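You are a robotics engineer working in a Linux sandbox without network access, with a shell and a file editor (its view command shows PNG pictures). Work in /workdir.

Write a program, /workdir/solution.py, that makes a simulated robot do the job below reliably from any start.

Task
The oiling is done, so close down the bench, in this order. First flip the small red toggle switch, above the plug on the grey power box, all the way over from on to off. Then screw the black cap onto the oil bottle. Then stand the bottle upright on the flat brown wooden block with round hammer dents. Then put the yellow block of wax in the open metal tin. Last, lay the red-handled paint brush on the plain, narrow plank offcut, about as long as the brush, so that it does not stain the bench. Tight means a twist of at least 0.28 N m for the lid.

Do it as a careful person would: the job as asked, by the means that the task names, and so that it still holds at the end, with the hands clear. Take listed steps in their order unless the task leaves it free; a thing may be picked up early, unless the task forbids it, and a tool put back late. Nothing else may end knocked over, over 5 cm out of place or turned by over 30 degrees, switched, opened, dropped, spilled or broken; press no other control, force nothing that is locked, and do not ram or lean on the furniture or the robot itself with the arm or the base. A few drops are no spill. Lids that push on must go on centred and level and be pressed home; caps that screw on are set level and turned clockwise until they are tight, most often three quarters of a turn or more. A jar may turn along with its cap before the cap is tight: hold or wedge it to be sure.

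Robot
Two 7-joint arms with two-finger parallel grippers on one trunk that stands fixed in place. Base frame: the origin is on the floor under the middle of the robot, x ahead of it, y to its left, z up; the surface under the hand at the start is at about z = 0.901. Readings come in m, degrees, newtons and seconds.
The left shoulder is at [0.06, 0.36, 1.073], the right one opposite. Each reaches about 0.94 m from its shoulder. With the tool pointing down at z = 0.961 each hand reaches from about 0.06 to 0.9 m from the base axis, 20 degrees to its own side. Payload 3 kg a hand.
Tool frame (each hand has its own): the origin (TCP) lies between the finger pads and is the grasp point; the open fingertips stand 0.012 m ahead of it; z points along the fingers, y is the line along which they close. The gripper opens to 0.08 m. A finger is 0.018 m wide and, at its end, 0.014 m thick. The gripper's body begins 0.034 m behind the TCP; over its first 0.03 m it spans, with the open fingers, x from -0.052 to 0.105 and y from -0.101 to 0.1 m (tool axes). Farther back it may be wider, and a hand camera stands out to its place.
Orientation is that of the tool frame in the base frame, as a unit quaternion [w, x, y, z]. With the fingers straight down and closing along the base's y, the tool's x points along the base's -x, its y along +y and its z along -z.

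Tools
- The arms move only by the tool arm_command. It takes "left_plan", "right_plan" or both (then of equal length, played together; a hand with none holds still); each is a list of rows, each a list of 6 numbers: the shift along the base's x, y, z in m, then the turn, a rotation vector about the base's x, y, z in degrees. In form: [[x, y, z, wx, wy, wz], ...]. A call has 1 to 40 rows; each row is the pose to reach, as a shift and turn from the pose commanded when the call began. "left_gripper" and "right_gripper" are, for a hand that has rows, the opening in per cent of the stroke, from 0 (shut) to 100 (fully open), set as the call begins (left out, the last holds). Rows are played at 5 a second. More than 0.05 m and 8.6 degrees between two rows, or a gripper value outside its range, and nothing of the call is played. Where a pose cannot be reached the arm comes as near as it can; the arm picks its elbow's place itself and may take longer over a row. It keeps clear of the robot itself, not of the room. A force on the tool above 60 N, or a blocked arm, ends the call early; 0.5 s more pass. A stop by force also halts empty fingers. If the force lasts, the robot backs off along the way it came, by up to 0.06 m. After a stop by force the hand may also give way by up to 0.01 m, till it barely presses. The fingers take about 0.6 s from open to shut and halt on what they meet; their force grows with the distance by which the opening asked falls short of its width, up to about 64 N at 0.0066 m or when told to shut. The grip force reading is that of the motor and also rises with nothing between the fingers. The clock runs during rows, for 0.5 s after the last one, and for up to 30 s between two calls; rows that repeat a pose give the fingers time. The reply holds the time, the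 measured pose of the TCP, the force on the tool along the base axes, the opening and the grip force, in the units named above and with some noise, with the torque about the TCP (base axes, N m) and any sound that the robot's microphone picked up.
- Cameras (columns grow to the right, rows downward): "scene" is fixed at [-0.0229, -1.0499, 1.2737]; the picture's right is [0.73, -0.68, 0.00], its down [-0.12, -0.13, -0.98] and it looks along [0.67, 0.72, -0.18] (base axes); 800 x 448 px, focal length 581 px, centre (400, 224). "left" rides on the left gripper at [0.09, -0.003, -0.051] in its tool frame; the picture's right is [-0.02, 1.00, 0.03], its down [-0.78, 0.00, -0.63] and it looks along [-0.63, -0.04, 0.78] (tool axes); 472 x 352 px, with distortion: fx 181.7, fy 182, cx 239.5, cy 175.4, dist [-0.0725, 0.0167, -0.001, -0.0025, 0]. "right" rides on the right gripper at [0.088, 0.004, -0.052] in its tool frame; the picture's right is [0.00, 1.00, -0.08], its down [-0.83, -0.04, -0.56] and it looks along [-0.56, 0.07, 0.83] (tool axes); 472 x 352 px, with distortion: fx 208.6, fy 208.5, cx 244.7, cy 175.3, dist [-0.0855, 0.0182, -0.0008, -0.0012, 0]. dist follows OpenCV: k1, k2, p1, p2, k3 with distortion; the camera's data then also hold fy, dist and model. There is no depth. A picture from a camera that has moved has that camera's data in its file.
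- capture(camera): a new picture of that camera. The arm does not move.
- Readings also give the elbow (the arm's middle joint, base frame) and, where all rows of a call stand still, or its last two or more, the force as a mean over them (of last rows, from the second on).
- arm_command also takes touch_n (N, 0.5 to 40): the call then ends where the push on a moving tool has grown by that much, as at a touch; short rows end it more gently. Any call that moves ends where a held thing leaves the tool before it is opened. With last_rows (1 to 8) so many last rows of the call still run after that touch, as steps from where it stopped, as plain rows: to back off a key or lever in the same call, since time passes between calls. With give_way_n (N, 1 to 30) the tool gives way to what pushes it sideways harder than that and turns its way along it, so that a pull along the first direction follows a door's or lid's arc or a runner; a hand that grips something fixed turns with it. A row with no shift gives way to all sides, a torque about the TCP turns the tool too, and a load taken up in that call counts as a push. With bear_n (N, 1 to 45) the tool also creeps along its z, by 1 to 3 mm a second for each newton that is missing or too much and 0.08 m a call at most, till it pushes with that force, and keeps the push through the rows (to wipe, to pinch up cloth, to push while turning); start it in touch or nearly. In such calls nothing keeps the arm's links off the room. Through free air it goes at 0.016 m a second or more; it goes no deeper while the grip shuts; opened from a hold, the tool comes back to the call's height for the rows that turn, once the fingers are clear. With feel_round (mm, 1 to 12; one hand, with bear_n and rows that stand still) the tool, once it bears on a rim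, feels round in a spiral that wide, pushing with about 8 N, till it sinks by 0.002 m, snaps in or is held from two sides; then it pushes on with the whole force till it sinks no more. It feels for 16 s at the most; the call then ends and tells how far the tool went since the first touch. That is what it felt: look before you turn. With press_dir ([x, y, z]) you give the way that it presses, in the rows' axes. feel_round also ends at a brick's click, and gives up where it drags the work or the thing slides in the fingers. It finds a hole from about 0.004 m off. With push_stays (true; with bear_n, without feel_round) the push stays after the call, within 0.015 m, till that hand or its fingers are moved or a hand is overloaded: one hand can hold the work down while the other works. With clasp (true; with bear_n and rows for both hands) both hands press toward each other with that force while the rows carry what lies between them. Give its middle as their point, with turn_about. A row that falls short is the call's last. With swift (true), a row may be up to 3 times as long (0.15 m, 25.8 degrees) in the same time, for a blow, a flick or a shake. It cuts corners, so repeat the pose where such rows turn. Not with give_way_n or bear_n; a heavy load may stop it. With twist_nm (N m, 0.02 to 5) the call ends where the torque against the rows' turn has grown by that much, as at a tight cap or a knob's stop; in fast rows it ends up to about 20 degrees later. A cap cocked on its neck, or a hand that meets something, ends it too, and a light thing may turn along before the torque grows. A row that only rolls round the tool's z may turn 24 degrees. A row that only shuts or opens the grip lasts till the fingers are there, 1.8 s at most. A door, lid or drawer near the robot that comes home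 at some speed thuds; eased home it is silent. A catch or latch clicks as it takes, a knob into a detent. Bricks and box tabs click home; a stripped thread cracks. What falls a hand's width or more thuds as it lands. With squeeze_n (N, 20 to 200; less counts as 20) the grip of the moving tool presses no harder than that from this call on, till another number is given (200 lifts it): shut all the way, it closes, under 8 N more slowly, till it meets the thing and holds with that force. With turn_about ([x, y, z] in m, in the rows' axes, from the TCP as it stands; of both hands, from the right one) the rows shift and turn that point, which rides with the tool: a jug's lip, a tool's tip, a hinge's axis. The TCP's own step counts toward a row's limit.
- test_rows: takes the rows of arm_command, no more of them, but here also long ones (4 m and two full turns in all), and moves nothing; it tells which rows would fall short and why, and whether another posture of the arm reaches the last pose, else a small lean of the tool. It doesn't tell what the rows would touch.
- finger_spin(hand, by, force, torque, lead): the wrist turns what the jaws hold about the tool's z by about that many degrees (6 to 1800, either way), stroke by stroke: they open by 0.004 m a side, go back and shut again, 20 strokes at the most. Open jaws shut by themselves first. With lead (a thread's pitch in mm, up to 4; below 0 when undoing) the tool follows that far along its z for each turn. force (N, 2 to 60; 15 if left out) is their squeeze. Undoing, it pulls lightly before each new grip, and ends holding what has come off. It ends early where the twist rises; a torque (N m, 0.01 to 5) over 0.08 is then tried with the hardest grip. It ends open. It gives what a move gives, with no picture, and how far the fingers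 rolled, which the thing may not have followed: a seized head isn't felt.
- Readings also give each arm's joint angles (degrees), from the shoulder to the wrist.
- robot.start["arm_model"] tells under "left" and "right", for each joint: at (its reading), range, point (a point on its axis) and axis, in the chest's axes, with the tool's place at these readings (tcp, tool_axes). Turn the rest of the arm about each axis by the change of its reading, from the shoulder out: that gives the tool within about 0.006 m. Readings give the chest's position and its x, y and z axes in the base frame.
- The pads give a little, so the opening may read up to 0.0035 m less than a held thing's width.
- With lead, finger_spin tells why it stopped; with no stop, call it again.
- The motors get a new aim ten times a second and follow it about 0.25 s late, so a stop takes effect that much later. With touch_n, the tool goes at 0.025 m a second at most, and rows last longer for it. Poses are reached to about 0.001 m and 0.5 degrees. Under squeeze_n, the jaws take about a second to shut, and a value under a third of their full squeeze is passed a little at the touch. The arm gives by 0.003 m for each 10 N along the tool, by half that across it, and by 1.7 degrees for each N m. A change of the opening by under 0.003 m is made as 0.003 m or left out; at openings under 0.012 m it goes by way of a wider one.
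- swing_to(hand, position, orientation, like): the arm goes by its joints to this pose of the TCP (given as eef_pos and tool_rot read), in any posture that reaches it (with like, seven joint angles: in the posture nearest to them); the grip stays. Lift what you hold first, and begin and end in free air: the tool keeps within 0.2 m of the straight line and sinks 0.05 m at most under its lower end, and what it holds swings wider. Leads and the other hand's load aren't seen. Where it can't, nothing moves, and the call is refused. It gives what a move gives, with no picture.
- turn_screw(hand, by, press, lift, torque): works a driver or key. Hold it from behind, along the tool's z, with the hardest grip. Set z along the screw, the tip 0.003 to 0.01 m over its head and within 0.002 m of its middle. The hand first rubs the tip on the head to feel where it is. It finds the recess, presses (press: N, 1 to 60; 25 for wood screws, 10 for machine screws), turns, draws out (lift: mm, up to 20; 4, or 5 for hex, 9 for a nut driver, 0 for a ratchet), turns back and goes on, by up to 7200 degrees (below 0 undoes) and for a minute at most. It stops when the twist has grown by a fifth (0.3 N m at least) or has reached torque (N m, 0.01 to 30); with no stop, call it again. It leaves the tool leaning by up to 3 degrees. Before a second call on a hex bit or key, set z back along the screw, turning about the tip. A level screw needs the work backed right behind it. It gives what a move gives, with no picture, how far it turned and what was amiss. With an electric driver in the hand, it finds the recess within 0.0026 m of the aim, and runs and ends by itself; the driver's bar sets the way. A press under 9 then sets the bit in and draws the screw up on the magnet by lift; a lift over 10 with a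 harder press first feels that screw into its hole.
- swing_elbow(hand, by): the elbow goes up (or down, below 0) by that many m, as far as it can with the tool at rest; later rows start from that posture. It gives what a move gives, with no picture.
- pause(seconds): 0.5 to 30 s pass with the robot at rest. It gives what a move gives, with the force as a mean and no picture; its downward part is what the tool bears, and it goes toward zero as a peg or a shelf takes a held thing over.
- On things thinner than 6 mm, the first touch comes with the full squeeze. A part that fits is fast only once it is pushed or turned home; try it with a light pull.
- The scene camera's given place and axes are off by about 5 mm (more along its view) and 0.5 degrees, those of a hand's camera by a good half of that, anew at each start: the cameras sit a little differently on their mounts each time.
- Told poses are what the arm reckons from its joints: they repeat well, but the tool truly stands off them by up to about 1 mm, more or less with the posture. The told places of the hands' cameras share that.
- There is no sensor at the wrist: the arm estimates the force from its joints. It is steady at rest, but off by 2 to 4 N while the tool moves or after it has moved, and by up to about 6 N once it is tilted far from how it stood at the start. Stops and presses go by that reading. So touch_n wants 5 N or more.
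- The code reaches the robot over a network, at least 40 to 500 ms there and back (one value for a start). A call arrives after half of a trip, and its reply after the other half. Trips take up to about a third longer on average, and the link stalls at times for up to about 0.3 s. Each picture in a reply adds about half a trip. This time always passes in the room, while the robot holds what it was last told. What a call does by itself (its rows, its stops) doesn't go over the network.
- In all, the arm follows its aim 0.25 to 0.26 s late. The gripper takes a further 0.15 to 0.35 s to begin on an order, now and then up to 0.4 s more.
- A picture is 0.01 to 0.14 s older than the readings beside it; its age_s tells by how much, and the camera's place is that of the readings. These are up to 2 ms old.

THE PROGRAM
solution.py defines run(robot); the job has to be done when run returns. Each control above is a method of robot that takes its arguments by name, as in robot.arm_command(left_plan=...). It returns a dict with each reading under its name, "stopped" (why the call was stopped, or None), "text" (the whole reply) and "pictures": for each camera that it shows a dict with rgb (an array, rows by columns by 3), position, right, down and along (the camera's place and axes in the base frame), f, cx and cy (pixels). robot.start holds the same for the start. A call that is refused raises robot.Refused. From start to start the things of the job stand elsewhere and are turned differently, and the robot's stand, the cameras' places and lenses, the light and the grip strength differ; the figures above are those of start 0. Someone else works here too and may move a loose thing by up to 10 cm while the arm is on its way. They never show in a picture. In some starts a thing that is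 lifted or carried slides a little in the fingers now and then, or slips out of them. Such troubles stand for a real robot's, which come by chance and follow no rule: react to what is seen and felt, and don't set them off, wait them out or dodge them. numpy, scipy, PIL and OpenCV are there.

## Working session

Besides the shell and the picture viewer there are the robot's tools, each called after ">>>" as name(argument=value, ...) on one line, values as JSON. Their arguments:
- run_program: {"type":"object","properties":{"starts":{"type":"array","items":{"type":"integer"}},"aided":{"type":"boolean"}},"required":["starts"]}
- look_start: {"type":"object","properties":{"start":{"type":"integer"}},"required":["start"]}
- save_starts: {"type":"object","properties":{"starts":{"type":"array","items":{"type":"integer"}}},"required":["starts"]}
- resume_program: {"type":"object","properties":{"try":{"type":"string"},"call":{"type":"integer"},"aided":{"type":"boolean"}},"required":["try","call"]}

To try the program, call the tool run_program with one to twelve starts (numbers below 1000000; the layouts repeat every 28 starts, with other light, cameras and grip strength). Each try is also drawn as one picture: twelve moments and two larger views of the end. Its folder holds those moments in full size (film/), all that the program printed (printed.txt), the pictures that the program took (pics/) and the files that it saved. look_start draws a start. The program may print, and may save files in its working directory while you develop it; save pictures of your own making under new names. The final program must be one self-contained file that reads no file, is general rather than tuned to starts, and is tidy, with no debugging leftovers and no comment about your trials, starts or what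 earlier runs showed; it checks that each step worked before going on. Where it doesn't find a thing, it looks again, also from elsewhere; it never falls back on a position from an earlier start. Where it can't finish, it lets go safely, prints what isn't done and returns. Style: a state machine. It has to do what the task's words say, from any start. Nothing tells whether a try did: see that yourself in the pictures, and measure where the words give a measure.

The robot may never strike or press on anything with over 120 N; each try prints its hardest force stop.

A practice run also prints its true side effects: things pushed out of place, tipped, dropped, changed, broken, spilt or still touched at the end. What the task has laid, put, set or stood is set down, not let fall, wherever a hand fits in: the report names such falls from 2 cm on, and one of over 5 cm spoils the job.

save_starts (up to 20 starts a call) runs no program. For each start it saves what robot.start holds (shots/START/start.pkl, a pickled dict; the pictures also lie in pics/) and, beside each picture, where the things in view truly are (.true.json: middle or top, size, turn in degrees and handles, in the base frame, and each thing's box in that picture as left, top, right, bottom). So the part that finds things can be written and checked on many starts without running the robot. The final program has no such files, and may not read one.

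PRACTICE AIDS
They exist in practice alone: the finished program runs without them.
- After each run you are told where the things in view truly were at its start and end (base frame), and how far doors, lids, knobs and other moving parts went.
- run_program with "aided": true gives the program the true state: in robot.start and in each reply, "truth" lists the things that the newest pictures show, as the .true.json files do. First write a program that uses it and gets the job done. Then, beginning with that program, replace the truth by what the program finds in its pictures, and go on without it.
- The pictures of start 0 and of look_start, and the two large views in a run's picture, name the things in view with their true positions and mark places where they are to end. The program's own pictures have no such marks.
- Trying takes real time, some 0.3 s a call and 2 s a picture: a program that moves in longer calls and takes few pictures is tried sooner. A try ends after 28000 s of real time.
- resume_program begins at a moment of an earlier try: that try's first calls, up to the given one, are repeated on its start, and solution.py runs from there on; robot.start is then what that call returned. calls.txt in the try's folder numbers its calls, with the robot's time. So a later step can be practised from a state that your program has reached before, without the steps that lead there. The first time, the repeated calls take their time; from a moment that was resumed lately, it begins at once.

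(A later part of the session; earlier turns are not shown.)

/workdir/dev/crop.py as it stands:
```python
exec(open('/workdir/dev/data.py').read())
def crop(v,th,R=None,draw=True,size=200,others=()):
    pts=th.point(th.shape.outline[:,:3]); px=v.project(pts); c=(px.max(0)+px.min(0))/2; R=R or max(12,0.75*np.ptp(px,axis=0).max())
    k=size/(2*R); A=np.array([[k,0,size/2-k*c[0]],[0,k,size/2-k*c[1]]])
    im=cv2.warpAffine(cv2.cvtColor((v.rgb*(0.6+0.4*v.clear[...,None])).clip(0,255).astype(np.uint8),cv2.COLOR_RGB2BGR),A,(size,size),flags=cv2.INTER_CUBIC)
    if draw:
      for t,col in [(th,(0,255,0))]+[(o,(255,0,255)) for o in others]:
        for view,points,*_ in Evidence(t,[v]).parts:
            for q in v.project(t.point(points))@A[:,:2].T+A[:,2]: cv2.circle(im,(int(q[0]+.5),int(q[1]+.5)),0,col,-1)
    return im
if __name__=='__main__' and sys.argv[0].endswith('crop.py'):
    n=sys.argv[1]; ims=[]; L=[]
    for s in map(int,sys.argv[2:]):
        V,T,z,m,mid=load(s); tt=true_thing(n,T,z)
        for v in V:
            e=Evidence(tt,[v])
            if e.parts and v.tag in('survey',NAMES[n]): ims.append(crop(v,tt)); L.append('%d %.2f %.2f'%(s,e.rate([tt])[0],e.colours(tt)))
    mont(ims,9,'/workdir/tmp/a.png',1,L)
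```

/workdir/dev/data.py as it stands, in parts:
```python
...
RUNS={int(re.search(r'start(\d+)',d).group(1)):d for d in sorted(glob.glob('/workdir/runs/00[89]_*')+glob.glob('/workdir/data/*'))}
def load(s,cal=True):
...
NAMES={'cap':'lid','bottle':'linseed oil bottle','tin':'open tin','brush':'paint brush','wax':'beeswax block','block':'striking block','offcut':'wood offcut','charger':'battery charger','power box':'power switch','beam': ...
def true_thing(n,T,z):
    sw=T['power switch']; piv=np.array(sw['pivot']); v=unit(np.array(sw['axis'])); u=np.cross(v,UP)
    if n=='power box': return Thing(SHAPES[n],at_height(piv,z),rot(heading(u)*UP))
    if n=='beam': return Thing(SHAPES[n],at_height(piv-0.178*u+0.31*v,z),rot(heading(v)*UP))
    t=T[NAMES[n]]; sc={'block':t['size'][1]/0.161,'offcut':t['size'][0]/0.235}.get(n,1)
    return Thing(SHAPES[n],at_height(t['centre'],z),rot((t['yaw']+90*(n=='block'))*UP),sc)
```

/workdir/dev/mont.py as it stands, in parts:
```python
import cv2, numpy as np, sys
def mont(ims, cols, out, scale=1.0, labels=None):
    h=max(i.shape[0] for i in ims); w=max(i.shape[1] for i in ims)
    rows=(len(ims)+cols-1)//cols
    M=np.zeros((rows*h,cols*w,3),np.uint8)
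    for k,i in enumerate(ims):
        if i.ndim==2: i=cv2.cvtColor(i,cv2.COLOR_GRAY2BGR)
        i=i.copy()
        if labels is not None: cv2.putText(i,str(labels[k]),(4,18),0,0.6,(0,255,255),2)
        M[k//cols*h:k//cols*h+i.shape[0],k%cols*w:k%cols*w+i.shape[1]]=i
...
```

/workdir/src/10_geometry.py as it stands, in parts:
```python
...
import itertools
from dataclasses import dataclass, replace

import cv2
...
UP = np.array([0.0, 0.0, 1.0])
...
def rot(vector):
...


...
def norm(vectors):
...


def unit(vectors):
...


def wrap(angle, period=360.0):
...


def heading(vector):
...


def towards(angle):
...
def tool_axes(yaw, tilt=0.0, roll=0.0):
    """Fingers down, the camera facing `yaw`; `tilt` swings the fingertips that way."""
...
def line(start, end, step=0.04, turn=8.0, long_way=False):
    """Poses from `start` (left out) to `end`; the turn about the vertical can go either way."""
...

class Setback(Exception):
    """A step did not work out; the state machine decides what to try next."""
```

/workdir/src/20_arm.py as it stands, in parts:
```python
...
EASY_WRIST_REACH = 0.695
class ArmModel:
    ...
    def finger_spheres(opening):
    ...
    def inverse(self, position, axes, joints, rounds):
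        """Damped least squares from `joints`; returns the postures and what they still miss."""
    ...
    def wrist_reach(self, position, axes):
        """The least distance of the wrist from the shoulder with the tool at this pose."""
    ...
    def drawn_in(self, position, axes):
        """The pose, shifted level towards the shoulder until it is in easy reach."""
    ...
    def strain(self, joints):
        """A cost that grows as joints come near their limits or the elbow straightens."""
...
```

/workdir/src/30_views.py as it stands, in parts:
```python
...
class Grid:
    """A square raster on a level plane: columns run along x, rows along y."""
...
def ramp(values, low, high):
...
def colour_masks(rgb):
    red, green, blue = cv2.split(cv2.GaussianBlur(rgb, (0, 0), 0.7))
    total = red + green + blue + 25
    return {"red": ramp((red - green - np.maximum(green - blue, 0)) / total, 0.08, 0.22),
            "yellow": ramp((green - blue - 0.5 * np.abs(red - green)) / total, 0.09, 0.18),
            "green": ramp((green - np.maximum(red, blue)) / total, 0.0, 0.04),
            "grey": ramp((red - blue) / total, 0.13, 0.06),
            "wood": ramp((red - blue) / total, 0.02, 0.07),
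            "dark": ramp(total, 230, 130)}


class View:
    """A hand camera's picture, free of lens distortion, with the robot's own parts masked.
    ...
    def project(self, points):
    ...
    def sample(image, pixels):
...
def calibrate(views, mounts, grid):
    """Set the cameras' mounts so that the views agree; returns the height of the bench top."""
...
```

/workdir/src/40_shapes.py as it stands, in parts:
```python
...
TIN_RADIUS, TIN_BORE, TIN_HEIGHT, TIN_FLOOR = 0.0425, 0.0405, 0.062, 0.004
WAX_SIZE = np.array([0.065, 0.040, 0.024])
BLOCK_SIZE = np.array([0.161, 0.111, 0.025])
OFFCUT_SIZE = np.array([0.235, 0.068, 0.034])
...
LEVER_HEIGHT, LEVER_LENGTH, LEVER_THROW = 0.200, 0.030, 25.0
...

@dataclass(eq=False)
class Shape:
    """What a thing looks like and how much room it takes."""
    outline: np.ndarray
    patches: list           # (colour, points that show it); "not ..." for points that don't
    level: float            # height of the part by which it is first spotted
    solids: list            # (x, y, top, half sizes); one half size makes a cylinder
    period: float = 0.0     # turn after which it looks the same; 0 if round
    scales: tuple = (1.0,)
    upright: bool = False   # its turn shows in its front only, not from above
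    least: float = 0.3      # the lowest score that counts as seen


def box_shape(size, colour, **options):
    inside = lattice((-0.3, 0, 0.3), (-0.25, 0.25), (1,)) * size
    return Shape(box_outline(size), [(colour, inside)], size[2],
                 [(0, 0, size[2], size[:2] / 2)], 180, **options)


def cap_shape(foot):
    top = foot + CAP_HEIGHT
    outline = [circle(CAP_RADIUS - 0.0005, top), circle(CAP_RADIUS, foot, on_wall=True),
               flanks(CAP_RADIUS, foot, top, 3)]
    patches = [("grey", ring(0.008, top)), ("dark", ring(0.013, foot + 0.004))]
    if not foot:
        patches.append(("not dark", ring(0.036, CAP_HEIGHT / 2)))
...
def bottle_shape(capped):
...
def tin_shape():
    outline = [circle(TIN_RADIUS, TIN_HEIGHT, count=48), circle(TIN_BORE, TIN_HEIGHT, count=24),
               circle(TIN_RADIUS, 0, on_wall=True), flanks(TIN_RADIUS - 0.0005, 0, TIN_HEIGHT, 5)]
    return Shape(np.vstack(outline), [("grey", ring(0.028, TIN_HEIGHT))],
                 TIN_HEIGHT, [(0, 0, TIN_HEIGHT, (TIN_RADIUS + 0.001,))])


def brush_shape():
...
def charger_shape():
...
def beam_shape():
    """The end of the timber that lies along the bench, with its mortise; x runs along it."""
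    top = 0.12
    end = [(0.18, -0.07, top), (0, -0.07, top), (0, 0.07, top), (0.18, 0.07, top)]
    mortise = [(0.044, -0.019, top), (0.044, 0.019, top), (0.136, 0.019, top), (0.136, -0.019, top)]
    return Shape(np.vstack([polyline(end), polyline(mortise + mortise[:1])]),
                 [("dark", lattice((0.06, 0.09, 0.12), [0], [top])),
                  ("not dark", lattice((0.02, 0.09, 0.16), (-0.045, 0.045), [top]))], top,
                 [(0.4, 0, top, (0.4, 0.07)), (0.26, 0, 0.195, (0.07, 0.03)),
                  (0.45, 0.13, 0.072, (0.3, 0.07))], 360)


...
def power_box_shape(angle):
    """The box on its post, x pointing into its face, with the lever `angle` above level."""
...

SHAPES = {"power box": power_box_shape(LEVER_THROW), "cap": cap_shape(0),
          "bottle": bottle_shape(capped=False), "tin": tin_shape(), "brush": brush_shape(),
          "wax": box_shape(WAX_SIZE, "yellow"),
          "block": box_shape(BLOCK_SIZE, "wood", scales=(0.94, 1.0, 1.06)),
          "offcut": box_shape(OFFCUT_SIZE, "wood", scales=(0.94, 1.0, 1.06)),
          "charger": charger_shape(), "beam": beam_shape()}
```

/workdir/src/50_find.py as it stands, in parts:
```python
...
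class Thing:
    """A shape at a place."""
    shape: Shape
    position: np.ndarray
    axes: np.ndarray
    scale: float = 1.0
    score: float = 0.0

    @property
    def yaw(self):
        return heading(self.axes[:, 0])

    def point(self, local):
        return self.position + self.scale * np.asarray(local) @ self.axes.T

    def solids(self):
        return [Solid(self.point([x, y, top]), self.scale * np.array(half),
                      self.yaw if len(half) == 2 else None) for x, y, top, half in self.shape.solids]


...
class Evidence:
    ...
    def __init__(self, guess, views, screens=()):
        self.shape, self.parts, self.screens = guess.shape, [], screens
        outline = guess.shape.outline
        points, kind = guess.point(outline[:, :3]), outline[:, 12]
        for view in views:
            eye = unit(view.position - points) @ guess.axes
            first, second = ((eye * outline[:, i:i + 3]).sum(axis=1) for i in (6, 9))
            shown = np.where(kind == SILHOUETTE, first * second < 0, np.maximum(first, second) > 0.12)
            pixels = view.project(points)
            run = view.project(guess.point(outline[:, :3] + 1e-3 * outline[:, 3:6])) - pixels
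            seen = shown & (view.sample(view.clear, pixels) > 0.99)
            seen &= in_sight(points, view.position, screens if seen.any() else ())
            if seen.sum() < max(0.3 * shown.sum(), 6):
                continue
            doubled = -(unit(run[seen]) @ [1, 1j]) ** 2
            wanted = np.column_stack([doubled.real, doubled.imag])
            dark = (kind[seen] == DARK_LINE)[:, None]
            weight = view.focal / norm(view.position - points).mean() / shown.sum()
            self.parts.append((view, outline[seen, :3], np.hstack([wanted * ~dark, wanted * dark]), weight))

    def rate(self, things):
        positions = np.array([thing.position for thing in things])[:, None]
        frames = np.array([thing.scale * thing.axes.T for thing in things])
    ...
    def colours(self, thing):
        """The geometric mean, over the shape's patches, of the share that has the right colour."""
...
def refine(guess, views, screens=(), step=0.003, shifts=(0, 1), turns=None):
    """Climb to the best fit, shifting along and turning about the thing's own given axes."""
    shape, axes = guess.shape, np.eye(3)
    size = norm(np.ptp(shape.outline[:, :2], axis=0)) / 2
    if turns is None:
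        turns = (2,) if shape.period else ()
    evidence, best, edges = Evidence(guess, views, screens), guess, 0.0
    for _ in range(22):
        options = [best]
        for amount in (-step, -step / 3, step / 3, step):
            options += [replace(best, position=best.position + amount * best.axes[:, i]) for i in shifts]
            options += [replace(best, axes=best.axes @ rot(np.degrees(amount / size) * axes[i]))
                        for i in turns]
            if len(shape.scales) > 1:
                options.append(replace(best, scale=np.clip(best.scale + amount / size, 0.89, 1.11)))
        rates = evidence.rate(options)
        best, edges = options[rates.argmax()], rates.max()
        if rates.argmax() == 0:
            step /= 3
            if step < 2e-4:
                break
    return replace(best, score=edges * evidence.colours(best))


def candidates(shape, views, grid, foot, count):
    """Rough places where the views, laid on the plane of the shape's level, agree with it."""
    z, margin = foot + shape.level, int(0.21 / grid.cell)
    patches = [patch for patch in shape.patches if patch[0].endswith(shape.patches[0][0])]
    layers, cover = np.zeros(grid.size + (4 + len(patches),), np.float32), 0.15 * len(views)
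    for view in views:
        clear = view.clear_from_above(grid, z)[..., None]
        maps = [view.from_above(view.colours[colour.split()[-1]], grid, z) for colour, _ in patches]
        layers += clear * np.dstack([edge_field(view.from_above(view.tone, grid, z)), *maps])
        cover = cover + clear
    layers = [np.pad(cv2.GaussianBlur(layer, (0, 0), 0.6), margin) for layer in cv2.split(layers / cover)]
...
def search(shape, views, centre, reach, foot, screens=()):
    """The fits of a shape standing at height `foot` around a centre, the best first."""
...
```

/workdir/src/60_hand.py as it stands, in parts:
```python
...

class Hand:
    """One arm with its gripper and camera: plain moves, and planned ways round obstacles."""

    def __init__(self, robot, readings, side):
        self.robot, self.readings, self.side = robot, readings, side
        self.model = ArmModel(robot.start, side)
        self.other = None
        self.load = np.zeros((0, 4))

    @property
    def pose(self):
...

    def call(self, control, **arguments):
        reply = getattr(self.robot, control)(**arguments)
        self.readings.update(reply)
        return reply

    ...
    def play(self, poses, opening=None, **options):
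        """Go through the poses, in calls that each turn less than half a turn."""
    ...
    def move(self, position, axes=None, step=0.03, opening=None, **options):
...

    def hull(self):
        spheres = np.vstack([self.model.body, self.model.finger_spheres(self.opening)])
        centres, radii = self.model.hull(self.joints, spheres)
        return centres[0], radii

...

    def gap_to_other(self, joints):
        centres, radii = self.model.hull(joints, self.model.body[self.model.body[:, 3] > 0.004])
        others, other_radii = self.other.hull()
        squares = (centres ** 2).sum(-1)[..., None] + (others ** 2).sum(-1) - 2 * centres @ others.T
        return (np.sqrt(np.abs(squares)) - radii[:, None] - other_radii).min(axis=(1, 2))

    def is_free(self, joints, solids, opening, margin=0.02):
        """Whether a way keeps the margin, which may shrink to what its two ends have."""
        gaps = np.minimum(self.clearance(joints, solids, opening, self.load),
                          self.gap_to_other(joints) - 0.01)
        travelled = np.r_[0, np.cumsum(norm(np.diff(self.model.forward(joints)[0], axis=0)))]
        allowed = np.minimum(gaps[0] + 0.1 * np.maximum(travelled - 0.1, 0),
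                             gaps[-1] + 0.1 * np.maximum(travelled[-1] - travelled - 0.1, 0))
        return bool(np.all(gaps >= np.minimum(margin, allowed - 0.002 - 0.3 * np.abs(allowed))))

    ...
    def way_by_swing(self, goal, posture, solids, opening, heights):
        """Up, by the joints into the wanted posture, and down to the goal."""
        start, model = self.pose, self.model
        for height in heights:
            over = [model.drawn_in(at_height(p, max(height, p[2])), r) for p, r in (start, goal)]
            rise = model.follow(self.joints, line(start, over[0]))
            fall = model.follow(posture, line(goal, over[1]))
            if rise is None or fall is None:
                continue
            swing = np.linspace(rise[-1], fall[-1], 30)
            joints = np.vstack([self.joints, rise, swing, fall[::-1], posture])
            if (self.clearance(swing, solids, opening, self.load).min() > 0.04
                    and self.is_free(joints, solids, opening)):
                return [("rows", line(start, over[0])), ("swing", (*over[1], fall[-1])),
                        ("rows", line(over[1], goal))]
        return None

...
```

```bash
cd /workdir && python - <<'EOF'
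p='src/50_find.py'; s=open(p).read()
s=s.replace('''        outline = guess.shape.outline
        points, kind''','''        outline, glimpses = guess.shape.outline, 0.0
        points, kind''')
s=s.replace('''            self.parts.append((view, outline[seen, :3], np.hstack([wanted * ~dark, wanted * dark]), weight))
''','''            self.parts.append((view, outline[seen, :3], np.hstack([wanted * ~dark, wanted * dark]), weight))
            glimpses += seen.sum() / shown.sum()
        self.support = glimpses / (glimpses + 0.1 * len(views))
''')
s=s.replace("score=edges * evidence.colours(best))","score=edges * evidence.colours(best) * evidence.support)")
open(p,'w').write(s)
p='src/40_shapes.py'; s=open(p).read()
s=s.replace("end = [(0.18, -0.07, top), (0, -0.07, top), (0, 0.07, top), (0.18, 0.07, top)]","end = [(0.3, -0.07, top), (0, -0.07, top), (0, 0.07, top), (0.3, 0.07, top)]")
open(p,'w').write(s)
EOF
python dev/t_survey.py wax beam cap "power box"; python dev/crop.py wax 9 22 5
```

```text
multiprocessing.pool.RemoteTraceback: 
"""
Traceback (most recent call last):
  File "/workdir/dev/t_survey.py", line 9, in f
    F=search(SHAPES[n],S,np.array([0.65,mid]),0.62,z,scr)
  File "/workdir/src/50_find.py", line 170, in search
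    guesses = (upright_candidates if shape.upright else candidates)(shape, views, grid, foot, 6)
  File "/workdir/src/50_find.py", line 136, in candidates
    cv2.scaleAdd(layers[layer][y:y + len(total), x:x + len(total)], weight, total, total)
    ~~~~~~~~~~~~^^^^^^^^^^^^^^^^^^^^^^^^^^^^^^^^^^^^^^^^^^^^^^^^^^^^^^^^^^^^^^^^^^^^^^^^^
cv2.error: OpenCV(4.12.0) /io/opencv/modules/core/src/matmul.dispatch.cpp:657: error: (-215:Assertion failed) src1.size == src2.size in function 'scaleAdd'

"""

The above exception was the direct cause of the following exception:

Traceback (most recent call last):
  File "/workdir/dev/t_survey.py", line 14, in <module>
    O=Pool(2).map(f,sorted(RUNS))
cv2.error: OpenCV(4.12.0) /io/opencv/modules/core/src/matmul.dispatch.cpp:657: error: (-215:Assertion failed) src1.size == src2.size in function 'scaleAdd'
```

View /workdir/tmp/a.png

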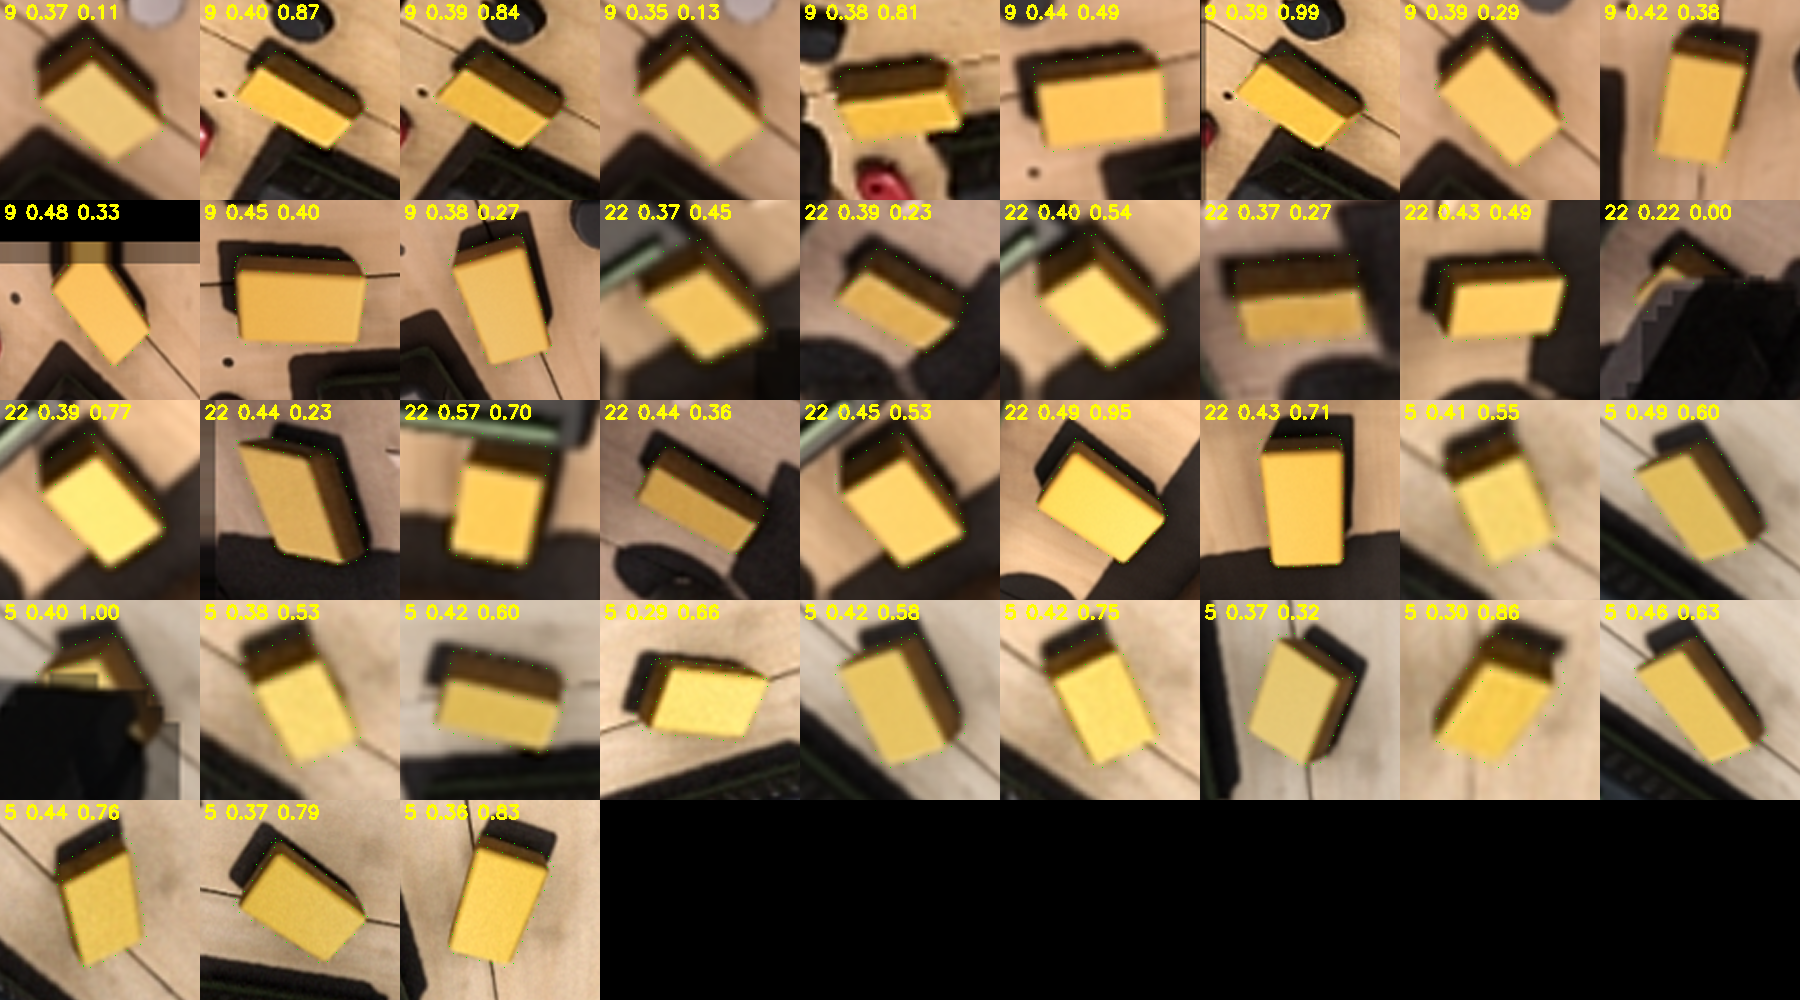

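```bash
cd /workdir && sed -i 's|int(0.21 / grid.cell)|int(0.32 / grid.cell)|' src/50_find.py && cat > dev/t_col.py <<'EOF'
exec(open('/workdir/dev/data.py').read())
np.set_printoptions(precision=3)
A={}
for s in sorted(RUNS):
    V,T,z,m,mid=load(s)
    for v in V:
        for n in('wax','offcut','block','bench'):
            if n=='bench':
                px=v.rgb[v.clear>0.5]; b=px.sum(1); c=np.median(px[b>np.percentile(b,75)],axis=0)
            else:
                tt=true_thing(n,T,z); p=v.project(tt.point(tt.shape.patches[0][1]))
                if v.sample(v.clear,p).min()<1: continue
                c=np.median(v.sample(v.rgb,p),axis=0)
            r,g,b=c; t=r+g+b+25
            A.setdefault(n,[]).append([(g-b-0.5*abs(r-g))/t,(g-b)/t,(r-b)/t])
for n,a in A.items(): print(n); print(np.percentile(a,[1,5,25,50,75,95,99],axis=0).T)
EOF
python dev/t_col.py
cat > dev/t_close.py <<'EOF'
exec(open('/workdir/dev/data.py').read())
from multiprocessing import Pool
names=sys.argv[1:] or [n for n in SHAPES if n not in('beam','charger')]
def f(s):
    V,T,z,m,mid=load(s); out={}
    for n in names:
        tt=true_thing(n,T,z); C=[v for v in V if v.tag==NAMES[n]]
        scr=[so for k in('bottle','beam','tin','charger') if k!=n for so in true_thing(k,T,z).solids()]
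        if not C: continue
        g=search(SHAPES[n],C,tt.position+[0.03,0.02,0],0.13,z,scr)[0]
        one=[refine(g,[c],scr) for c in C]
        ax=tt.axes if SHAPES[n].period else rot(heading(tt.position-np.mean([c.position for c in C],axis=0))*UP)
        out[n]=[*(1e3*(g.position-tt.position)@ax)[:2],wrap(g.yaw-tt.yaw,SHAPES[n].period) if SHAPES[n].period else 0,100*g.score,1e3*max(norm(o.position-tt.position) for o in one),100*min(o.score for o in one),100*(g.scale-tt.scale)]
    return out
O=Pool(2).map(f,sorted(RUNS))
for n in names:
    a=np.array([o[n] for o in O if n in o]); print(n)
    for k,l in enumerate(['dx','dy','yaw','score','one err','one sc']): print('%8s'%l,*['%5.1f'%x for x in a[:,k]])
EOF
python dev/t_close.py
```

```text
block
[[0.015 0.025 0.047 0.057 0.071 0.087 0.097]
 [0.056 0.068 0.091 0.106 0.114 0.131 0.134]
 [0.107 0.116 0.176 0.196 0.216 0.247 0.259]]
bench
[[-0.047 -0.027  0.024  0.036  0.052  0.062  0.065]
 [-0.031 -0.014  0.05   0.064  0.075  0.085  0.088]
 [-0.074 -0.033  0.094  0.116  0.136  0.156  0.172]]
wax
[[0.066 0.109 0.147 0.172 0.203 0.23  0.245]
 [0.102 0.132 0.181 0.213 0.241 0.271 0.284]
 [0.127 0.17  0.246 0.287 0.324 0.376 0.406]]
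offcut
[[0.018 0.032 0.057 0.075 0.088 0.109 0.115]
 [0.056 0.081 0.104 0.122 0.132 0.142 0.147]
 [0.105 0.129 0.194 0.21  0.23  0.254 0.272]]
power box
      dx   1.5   3.2   2.0  -1.1   0.8   2.2   0.1   3.8  -3.5   2.5  -0.8   0.4   1.9   3.4
      dy   1.8  -1.1  -0.4   2.6   1.2  -2.0   1.0   0.7   1.2  -1.1  -1.0  -1.1   1.6   1.2
     yaw   0.4  -1.1  -2.6  -2.0  -0.7   2.0  -1.0   2.9  -1.2  -4.5   1.0   1.5   1.3   3.4
   score  42.4  23.3  45.1  39.3  43.3  47.8  41.5  34.9  37.6  34.7  45.8  45.0  37.8  34.1
 one err   2.9   3.6   2.8   3.2   1.9   4.5   1.0   4.6   4.1   3.0   1.2   2.2   3.0   3.6
  one sc  43.6  17.8  48.1  40.2  45.7  49.9  40.3  33.7  39.4  40.5  45.0  46.2  37.1  31.8
cap
      dx   1.7  -0.2   0.7  -0.2   0.3  -0.1  -0.5  -7.8  -0.9   0.1   0.6   0.0   0.6   1.1
      dy   1.0   2.9   0.4   2.1  -0.2  -0.7   0.0   0.2   0.5  -0.3   0.9   0.6  -0.0  -1.2
     yaw   0.0   0.0   0.0   0.0   0.0   0.0   0.0   0.0   0.0   0.0   0.0   0.0   0.0   0.0
   score  37.6  38.0  32.8  36.3  34.0  32.9  38.2  27.1  35.3  36.6  38.0  47.7  35.3  28.6
 one err   2.5   3.0   1.1   2.3   1.9   1.0   0.7   8.1   1.0   1.0   1.3   0.7   1.0   2.2
  one sc  35.6  40.4  33.3  31.0  38.9  32.5  34.4  26.1  35.1  32.8  37.5  46.0  33.8  29.5
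bottle
      dx   0.3   0.4  -0.6  -0.7  -2.0  -1.4  -1.4  -0.7  -1.5  -1.1  -0.2  -0.8  -0.2  -1.2
      dy   0.2   1.8   0.6   1.6  -1.5  -0.3  -0.4  -1.4   0.5   0.1   0.6  -1.1   0.3  -0.5
     yaw   0.0   0.0   0.0   0.0   0.0   0.0   0.0   0.0   0.0   0.0   0.0   0.0   0.0   0.0
   score  41.5  31.2  39.0  33.3  28.3  39.5  39.2  39.4  45.0  44.4  44.0  35.4  41.2  37.1
 one err   0.3   2.0   0.9   2.4   2.6   2.6   1.8   1.8   1.6   1.2   1.2   1.7   0.8   1.8
  one sc  41.1  33.4  33.0  38.2  36.2  40.5  41.1  40.1  45.1  39.8  45.3  36.4  41.7  36.1
tin
      dx   0.1   1.1   1.5  -2.1   0.4  -1.7   1.1  -1.2   1.5   1.5  -0.4   1.3   0.9   1.9
      dy   1.1   2.3   0.7   2.1  -0.1  -1.1  -1.3   0.0   0.7  -0.1   0.3  -0.5  -0.2  -0.1
     yaw   0.0   0.0   0.0   0.0   0.0   0.0   0.0   0.0   0.0   0.0   0.0   0.0   0.0   0.0
   score  48.0  40.8  47.2  46.3  47.5  46.1  46.4  46.6  50.5  42.3  45.8  39.6  48.9  42.1
 one err   2.1   3.7   1.6   3.2   1.5   2.2   1.8   2.4   1.6   2.2   1.9   1.9   1.6   2.2
  one sc  47.6  40.9  44.6  45.7  48.5  48.3  43.5  44.8  49.3  43.9  43.1  39.0  45.3  44.5
brush
      dx  -2.1   2.7   0.2  -4.7  -2.9  -3.2  -3.5  -5.0  -3.7  -2.9  -3.3  -2.3  -3.7  -3.0
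      dy   1.4   0.3   1.5   2.6  -0.5   0.7  -0.1   0.6   0.1   1.1   0.5  -0.9   0.1   0.5
     yaw  -0.1   2.5   0.5   0.1   0.7   0.2  -0.7   0.9   0.3   0.3  -0.6  -1.1  -0.4   0.5
   score  38.0  20.1  36.7  29.6  41.8  40.8  41.5  27.1  43.5  37.2  44.7  35.0  36.5  34.8
 one err   2.6   4.0   3.8   5.7   3.3   3.7   4.2   5.2   3.7   3.6   3.4   3.0   3.8   3.5
  one sc  35.7  18.8  36.2  35.4  39.6  37.4  43.2  18.6  39.2  34.8  45.4  36.4  33.3  30.5
wax
      dx  -2.2   0.2   1.9   1.9   1.2  -0.1   0.8  -0.5   0.6  -0.4  -1.6  -1.2   1.0  -1.0
      dy  -0.9   2.8   0.9   0.3  -0.1  -0.9  -0.0  -1.1   0.5  -1.7  -1.4  -0.7   0.1   0.3
     yaw   0.3  -0.2  -0.5   0.3   0.2  -1.2  -1.0   0.7  -1.0  -0.0   0.3   0.7  -1.5  -0.5
   score  40.1  43.5  30.4  35.3  31.1  45.2  14.6  45.9  42.3  47.4  28.8  42.0  37.2  50.3
 one err   2.4   3.1   2.0   2.0   3.4   1.2   1.3   1.5   1.6   2.1   1.9   1.5   1.7   1.0
  one sc  27.1  42.4  35.1  41.6  28.9  50.7  13.3  43.6  45.7  52.3  32.5  45.0  39.9  48.0
block
      dx  -1.7  -1.9  -1.3  -2.4   0.9  -0.3  -1.5  -1.7  -1.9  -0.1  -0.6   0.1   0.2  -0.3
      dy   0.3   0.2  -0.5  -0.3   0.6   1.3   0.1  -0.8  -0.7  -0.6  -0.6  -0.2  -0.4  -0.6
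     yaw   0.1  -0.4   0.2   0.3  -0.3   0.2   0.1   0.0  -0.2  -0.3  -0.1  -0.0  -0.0  -0.7
   score  69.2  50.2  49.7  53.5  45.1  57.9  46.0  64.7  50.6  59.9  59.2  62.4  57.9  58.7
 one err   1.7   2.1   2.9   2.8   1.7   1.4   1.7   2.2   2.0   1.0   1.0   0.6   0.8   0.9
  one sc  69.3  55.6  49.4  58.2  49.7  56.7  46.8  61.7  45.8  61.4  58.0  63.0  60.0  58.3
offcut
      dx   0.7  -2.0   0.7  -0.8   0.5  -0.4   0.9  -4.3  -2.0   0.2  -0.3   0.1  -0.6   0.4
      dy  -0.2   1.3  -0.5  -2.1   0.7  -0.0   0.5  -0.0   0.2   0.6   0.4  -0.2   0.3  -0.2
     yaw  -0.3  -0.5  -0.4  -0.0   0.3   0.4  -0.4   0.0   0.6  -0.2   0.3  -0.3  -0.4   0.2
   score  66.5  63.7  67.6  51.9  54.9  53.3  65.9  45.9  66.4  69.4  60.0  55.4  63.4  59.8
 one err   0.8   2.5   0.9   3.5   2.3   1.3   1.0   4.1   2.1   1.0   0.6   0.6   1.1   0.8
  one sc  66.2  62.9  65.6  57.7  61.3  51.0  65.8  47.6  61.4  68.5  59.0  51.7  63.8  59.1
```

```bash
cd /workdir && python - <<'EOF'
p='src/30_views.py'; s=open(p).read()
s=s.replace("/ total, 0.09, 0.18)","/ total, 0.07, 0.135)")
open(p,'w').write(s)

p='src/10_geometry.py'; s=open(p).read()
a=s.index('@dataclass\nclass Solid'); b=s.index('class Setback')
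s=s[:a]+'''@dataclass
class Solid:
    """An upright box, or without a yaw a cylinder or tube: `half` then holds its radii."""
    top: np.ndarray
    half: tuple
    yaw: float = None
    depth: float = 1.0

    def distance(self, points):
        offset = points - self.top
        if self.yaw is None:
            radius = norm(offset[..., :2])
            gaps = [np.max([radius - self.half[0], *(bore - radius for bore in self.half[1:])], axis=0)]
        else:
            gaps = [np.abs(offset @ towards(self.yaw + 90 * i)) - self.half[i] for i in (0, 1)]
        gaps = np.stack(gaps + [np.maximum(offset[..., 2], -self.depth - offset[..., 2])], axis=-1)
        return norm(np.maximum(gaps, 0)) + np.minimum(gaps.max(axis=-1), 0)


def least_gaps(centres, radii, solids):
    """For each set of spheres in a stack, its least gap to the solids."""
    return np.min([(solid.distance(centres) - radii).min(axis=1) for solid in solids], axis=0)


'''+s[b:]
s=s.replace("from dataclasses import dataclass, replace\n","from collections import Counter\nfrom dataclasses import dataclass, replace\nfrom enum import Enum, auto\n")
open(p,'w').write(s)

p='src/50_find.py'; s=open(p).read()
s=s.replace('''        return [Solid(self.point([x, y, top]), self.scale * np.array(half),
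                      self.yaw if len(half) == 2 else None) for x, y, top, half in self.shape.solids]
''','''        yaw = self.yaw if self.shape.period else None
        return [Solid(self.point([x, y, top]), self.scale * np.array(half), yaw, self.scale * top)
                for x, y, top, half in self.shape.solids]

    def twins(self):
        """The thing at each of the turns at which it is the same."""
        return [replace(self, axes=self.axes @ rot(angle * UP))
                for angle in np.arange(0, 360, self.shape.period or 15)]
''')
open(p,'w').write(s)
p='src/40_shapes.py'; s=open(p).read()
s=s.replace("(TIN_RADIUS + 0.001,))","(TIN_RADIUS, TIN_BORE))").replace("# (x, y, top, half sizes); one half size makes a cylinder","# (x, y, top, half sizes or radii)")
open(p,'w').write(s)

p='src/60_hand.py'; s=open(p).read()
s=s.replace('''class Hand:
''','''GIVE = 0.0003               # how far the arm gives along the tool for each newton
TOUCH = 7.0


@dataclass(eq=False)
class Grasp:
    """The tool's pose in a thing's own frame, and the thing's width between the pads."""
    position: np.ndarray
    axes: np.ndarray
    width: float
    cost: float = 0.0

    def tool_pose(self, thing):
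        return thing.point(self.position), thing.axes @ self.axes

    def between(self, thing, pose):
        """The grasp with which a tool at this pose holds the thing."""
        return replace(self, position=(pose[0] - thing.position) @ thing.axes, axes=thing.axes.T @ pose[1])


@dataclass(eq=False)
class Load:
    """A thing in a hand, and where it was taken from."""
    name: str
    origin: Thing
    grasp: Grasp


@dataclass(eq=False)
class Reach:
    """A pose to work at; `lead` points from there to where the straight approach begins."""
    position: np.ndarray
    axes: np.ndarray
    lead: np.ndarray
    cost: float = 0.0
    hand: "Hand" = None
    posture: np.ndarray = None

    @property
    def hover(self):
        return self.position + self.lead, self.axes


def cheapest_first(options):
    return sorted(options, key=lambda option: option.cost)


class Hand:
''')
s=s.replace('''        self.load = np.zeros((0, 4))
''','''        self.load = None
        self.mount = np.zeros(6)
''')
s=s.replace('''    def call(self, control''','''    @property
    def held(self):
        """The load where it is now."""
        position, axes = self.pose
        axes = axes @ self.load.grasp.axes.T
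        return replace(self.load.origin, position=position - axes @ self.load.grasp.position, axes=axes)

    def call(self, control''')
a=s.index('    def hull(self):'); b=s.index('    def gap_to_other')
s=s[:a]+'''    def feel(self, position, beyond=0.0, touch=TOUCH):
        """Move gently to a position and `beyond` it; returns whether a touch ended the move."""
        start, axes = self.pose
        way = unit(position - start)
        near = position - way * min(0.008, norm(position - start)), axes
        poses = line(self.pose, near, 0.01) + line(near, (position + way * beyond, axes), 0.002)
        before = self.force
        reply = self.play(poses, touch_n=touch)
        if reply["stopped"]:
            self.shift(-way * GIVE * max((before - self.force) @ way - 3, 0))
        return bool(reply["stopped"])

    def spheres(self, opening):
        """The gripper and its load as spheres in the tool frame."""
        spheres = [self.model.body, self.model.finger_spheres(opening)]
        if self.load:
            grasp = self.load.grasp
            points = (self.load.origin.shape.outline[::3, :3] - grasp.position) @ grasp.axes
            spheres.append(np.column_stack([points, np.full(len(points), 0.003)]))
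        return np.vstack(spheres)

    def hull(self):
        spheres = np.vstack([self.model.body, self.model.finger_spheres(self.opening)])
        centres, radii = self.model.hull(self.joints, spheres)
        return centres[0], radii

    def clearance(self, joints, solids, opening):
        return least_gaps(*self.model.hull(joints, self.spheres(opening)), solids)

    def feasible(self, reaches, solids, clutter, opening):
        """The reaches that this hand can make, with their full costs. Fingers may enter the clutter."""
        model = self.model
        reaches = [r for r in reaches if model.wrist_reach(*r.hover) < EASY_WRIST_REACH + 0.02]
        if not reaches:
            return []
        positions, axes = np.array([r.position for r in reaches]), np.array([r.axes for r in reaches])
        finger_gaps, body_gaps = (
            least_gaps(positions[:, None] + spheres[:, :3] @ axes.mT, spheres[:, 3], obstacles)
            for spheres, obstacles in ((model.finger_spheres(opening), solids), (model.body, solids + clutter)))
        fitting = np.flatnonzero((finger_gaps > 0.0005) & (body_gaps > 0.002))
        index, postures = model.postures([reaches[i].hover for i in fitting])
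        if not len(index):
            return []
        index = fitting[index]
        working, miss = model.inverse(positions[index], axes[index], postures, 20)
        arm_gaps = least_gaps(*model.hull(working, np.zeros((0, 4))), solids + clutter)
        costs = (np.maximum(model.strain(postures), model.strain(working))
                 + ramp(finger_gaps[index], 0.005, 0) + 4 * ramp(body_gaps[index], 0.015, 0) ** 2
                 + 4 * ramp(arm_gaps, 0.05, 0) ** 2)
        return cheapest_first(replace(reaches[index[k]], cost=reaches[index[k]].cost + costs[k],
                                      hand=self, posture=postures[k])
                              for k in np.flatnonzero((miss < 5e-4) & (arm_gaps > 0.008)))

'''+s[b:]
s=s.replace("self.clearance(joints, solids, opening, self.load)","self.clearance(joints, solids, opening)").replace("self.clearance(swing, solids, opening, self.load)","self.clearance(swing, solids, opening)")
open(p,'w').write(s)
EOF
cat > src/70_bench.py <<'EOF'
# --------------------------------------------------------------------------------- the bench

CLUTTER_HEIGHT = 0.027      # pegs, chips and tools that lie about and are not looked for
LANDMARKS = ("power box", "beam", "bottle", "charger", "tin")

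# Viewpoints of both hands: x, sideways shift, z, yaw, tilt.
SURVEYS = (((0.38, 0, 1.28, 0, -12), (0.50, 0.09, 1.25, -55, 0), (0.52, 0, 1.27, 0, -15),
            (0.50, -0.09, 1.25, 55, 0), (0.61, 0, 1.25, 0, 15)),
           ((0.48, -0.2, 1.26, -35, 15), (0.36, -0.22, 1.25, -20, -15), (0.45, 0, 1.27, 0, 25),
            (0.38, 0.2, 1.25, 20, -15), (0.50, 0.18, 1.26, 25, 15)))


class Bench:
    """What is known of the bench: its height and where the things are."""

    def __init__(self, robot, hands):
        self.robot, self.hands = robot, hands
        self.middle = np.clip(np.mean([hand.pose[0][1] for hand in hands]), -0.25, 0.25)
        self.height = None
        self.things = {}

    def solids(self, *without):
        without += tuple(hand.load.name for hand in self.hands if hand.load)
        return [solid for name, thing in self.things.items() if name not in without
                for solid in thing.solids()]

    @property
    def clutter(self):
        return [Solid((self.height + CLUTTER_HEIGHT) * UP, (3.0,))]

    def snap(self, hand):
        picture = self.robot.capture(camera=hand.side)["pictures"][hand.side]
        spheres, radii = map(np.concatenate, zip(*(each.hull() for each in self.hands)))
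        return View(picture, hand.mount, spheres, radii)

    def sweep(self, viewpoints):
        """Lead both cameras over the bench, side by side."""
        views = []
        for x, shift, z, yaw, tilt in viewpoints:
            plans = {}
            for hand in self.hands:
                position = np.array([x, self.middle + shift - 0.2 * hand.model.mirror, z])
                goal = hand.model.drawn_in(position, tool_axes(yaw, tilt))
                plans[hand.side + "_plan"] = hand.rows(line(hand.pose, goal))
            count = max(map(len, plans.values())) + 1
            self.hands[0].call("arm_command", **{key: rows + rows[-1:] * (count - len(rows))
                                                 for key, rows in plans.items()})
            views += [self.snap(hand) for hand in self.hands]
        return views

    def survey(self, shapes):
        """Find the given things anywhere on the bench, from further viewpoints if need be."""
        centre = np.array([0.65, self.middle, 0])
        views, missing = [self.snap(hand) for hand in self.hands], dict(shapes)
        for name in missing:
            self.things.pop(name, None)
        for viewpoints in SURVEYS:
            views += self.sweep(viewpoints)
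            if self.height is None:
                mounts = [hand.mount for hand in self.hands]
                self.height = calibrate(views, mounts, Grid(centre, 0.55, 0.002))
            for name, shape in list(missing.items()):
                best = search(shape, views, centre, 0.62, self.height, self.screens(name))[:1]
                if best and best[0].score > shape.least:
                    self.things[name] = best[0]
                    del missing[name]
            if not missing:
                return
        raise Setback("not found: " + ", ".join(missing))

    def screens(self, name):
        """The solids that may hide the named thing: the tall ones, and those in the hands."""
        screens = self.solids(name, *(other for other in self.things if other not in LANDMARKS))
        return screens + [solid for hand in self.hands if hand.load for solid in hand.held.solids()]

    def locate(self, name, views):
        """Update a thing from close views, also if it has been moved; returns whether it is seen."""
        known, screens = self.things[name], self.screens(name)
        best = refine(known, views, screens)
        for fit in search(known.shape, views, known.position, 0.13, known.position[2], screens)[:1]:
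            if fit.score > best.score + 0.05:
                best = fit
        if best.score > known.shape.least:
            self.things[name] = best
        return best.score > known.shape.least


EOF
python - <<'EOF'
p='/workdir/src/40_shapes.py'; s=open(p).read()
a=s.index('SHAPES = {')
s=s[:a]+'''SHAPES = {"power box": power_box_shape(LEVER_THROW), "beam": beam_shape(),
          "bottle": bottle_shape(capped=False), "charger": charger_shape(), "tin": tin_shape(),
          "block": box_shape(BLOCK_SIZE, "wood", scales=(0.94, 1.0, 1.06), least=0.3),
          "offcut": box_shape(OFFCUT_SIZE, "wood", scales=(0.94, 1.0, 1.06), least=0.3),
          "cap": cap_shape(0), "wax": box_shape(WAX_SIZE, "yellow"), "brush": brush_shape()}
SWITCHED_OFF = power_box_shape(-LEVER_THROW)
CAPPED_BOTTLE = bottle_shape(capped=True)


'''
s=s.replace("least: float = 0.3 ","least: float = 0.17")
open(p,'w').write(s)
EOF
cat > dev/layouts.py <<'EOF'
exec(open('/workdir/dev/data.py').read())
import json
class FakeRobot:
    def __init__(s,st): s.start=st
def layout(s):
    st=pickle.load(open(f'/workdir/shots/{s}/start.pkl','rb')); T={}
    for f in glob.glob(f'/workdir/shots/{s}/pics/*.true.json'):
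        j=json.load(open(f)); j=j['things'] if isinstance(j,dict) else j
        for t in j: T[t['name']]=t
    z=T['linseed oil bottle']['foot_top_z'][0]
    return st,{n:true_thing(n,T,z) for n in SHAPES if NAMES[n] in T and 'power switch' in T},z
if sys.argv[0].endswith('layouts.py'):
  for s in range(40):
    st,th,z=layout(s); miss=[n for n in SHAPES if n not in th]
    if miss: print(s,miss)
EOF
python dev/layouts.py
```

```text
0 ['charger', 'cap']
1 ['charger', 'cap']
2 ['charger', 'cap']
3 ['charger', 'cap']
4 ['charger']
5 ['charger']
6 ['charger', 'cap']
7 ['charger', 'cap']
8 ['charger']
9 ['charger']
10 ['charger', 'cap']
11 ['charger']
12 ['charger']
13 ['charger', 'cap']
14 ['charger', 'cap']
15 ['charger']
16 ['charger', 'cap']
17 ['charger', 'cap']
18 ['charger']
19 ['charger', 'cap']
20 ['charger']
21 ['charger']
22 ['charger']
23 ['charger', 'cap']
24 ['charger']
25 ['charger', 'cap']
26 ['charger']
28 ['charger']
29 ['charger', 'cap']
31 ['charger', 'cap']
32 ['charger', 'cap']
33 ['charger', 'cap']
34 ['charger']
36 ['charger']
37 ['charger', 'cap']
38 ['charger']
39 ['charger', 'cap']
```

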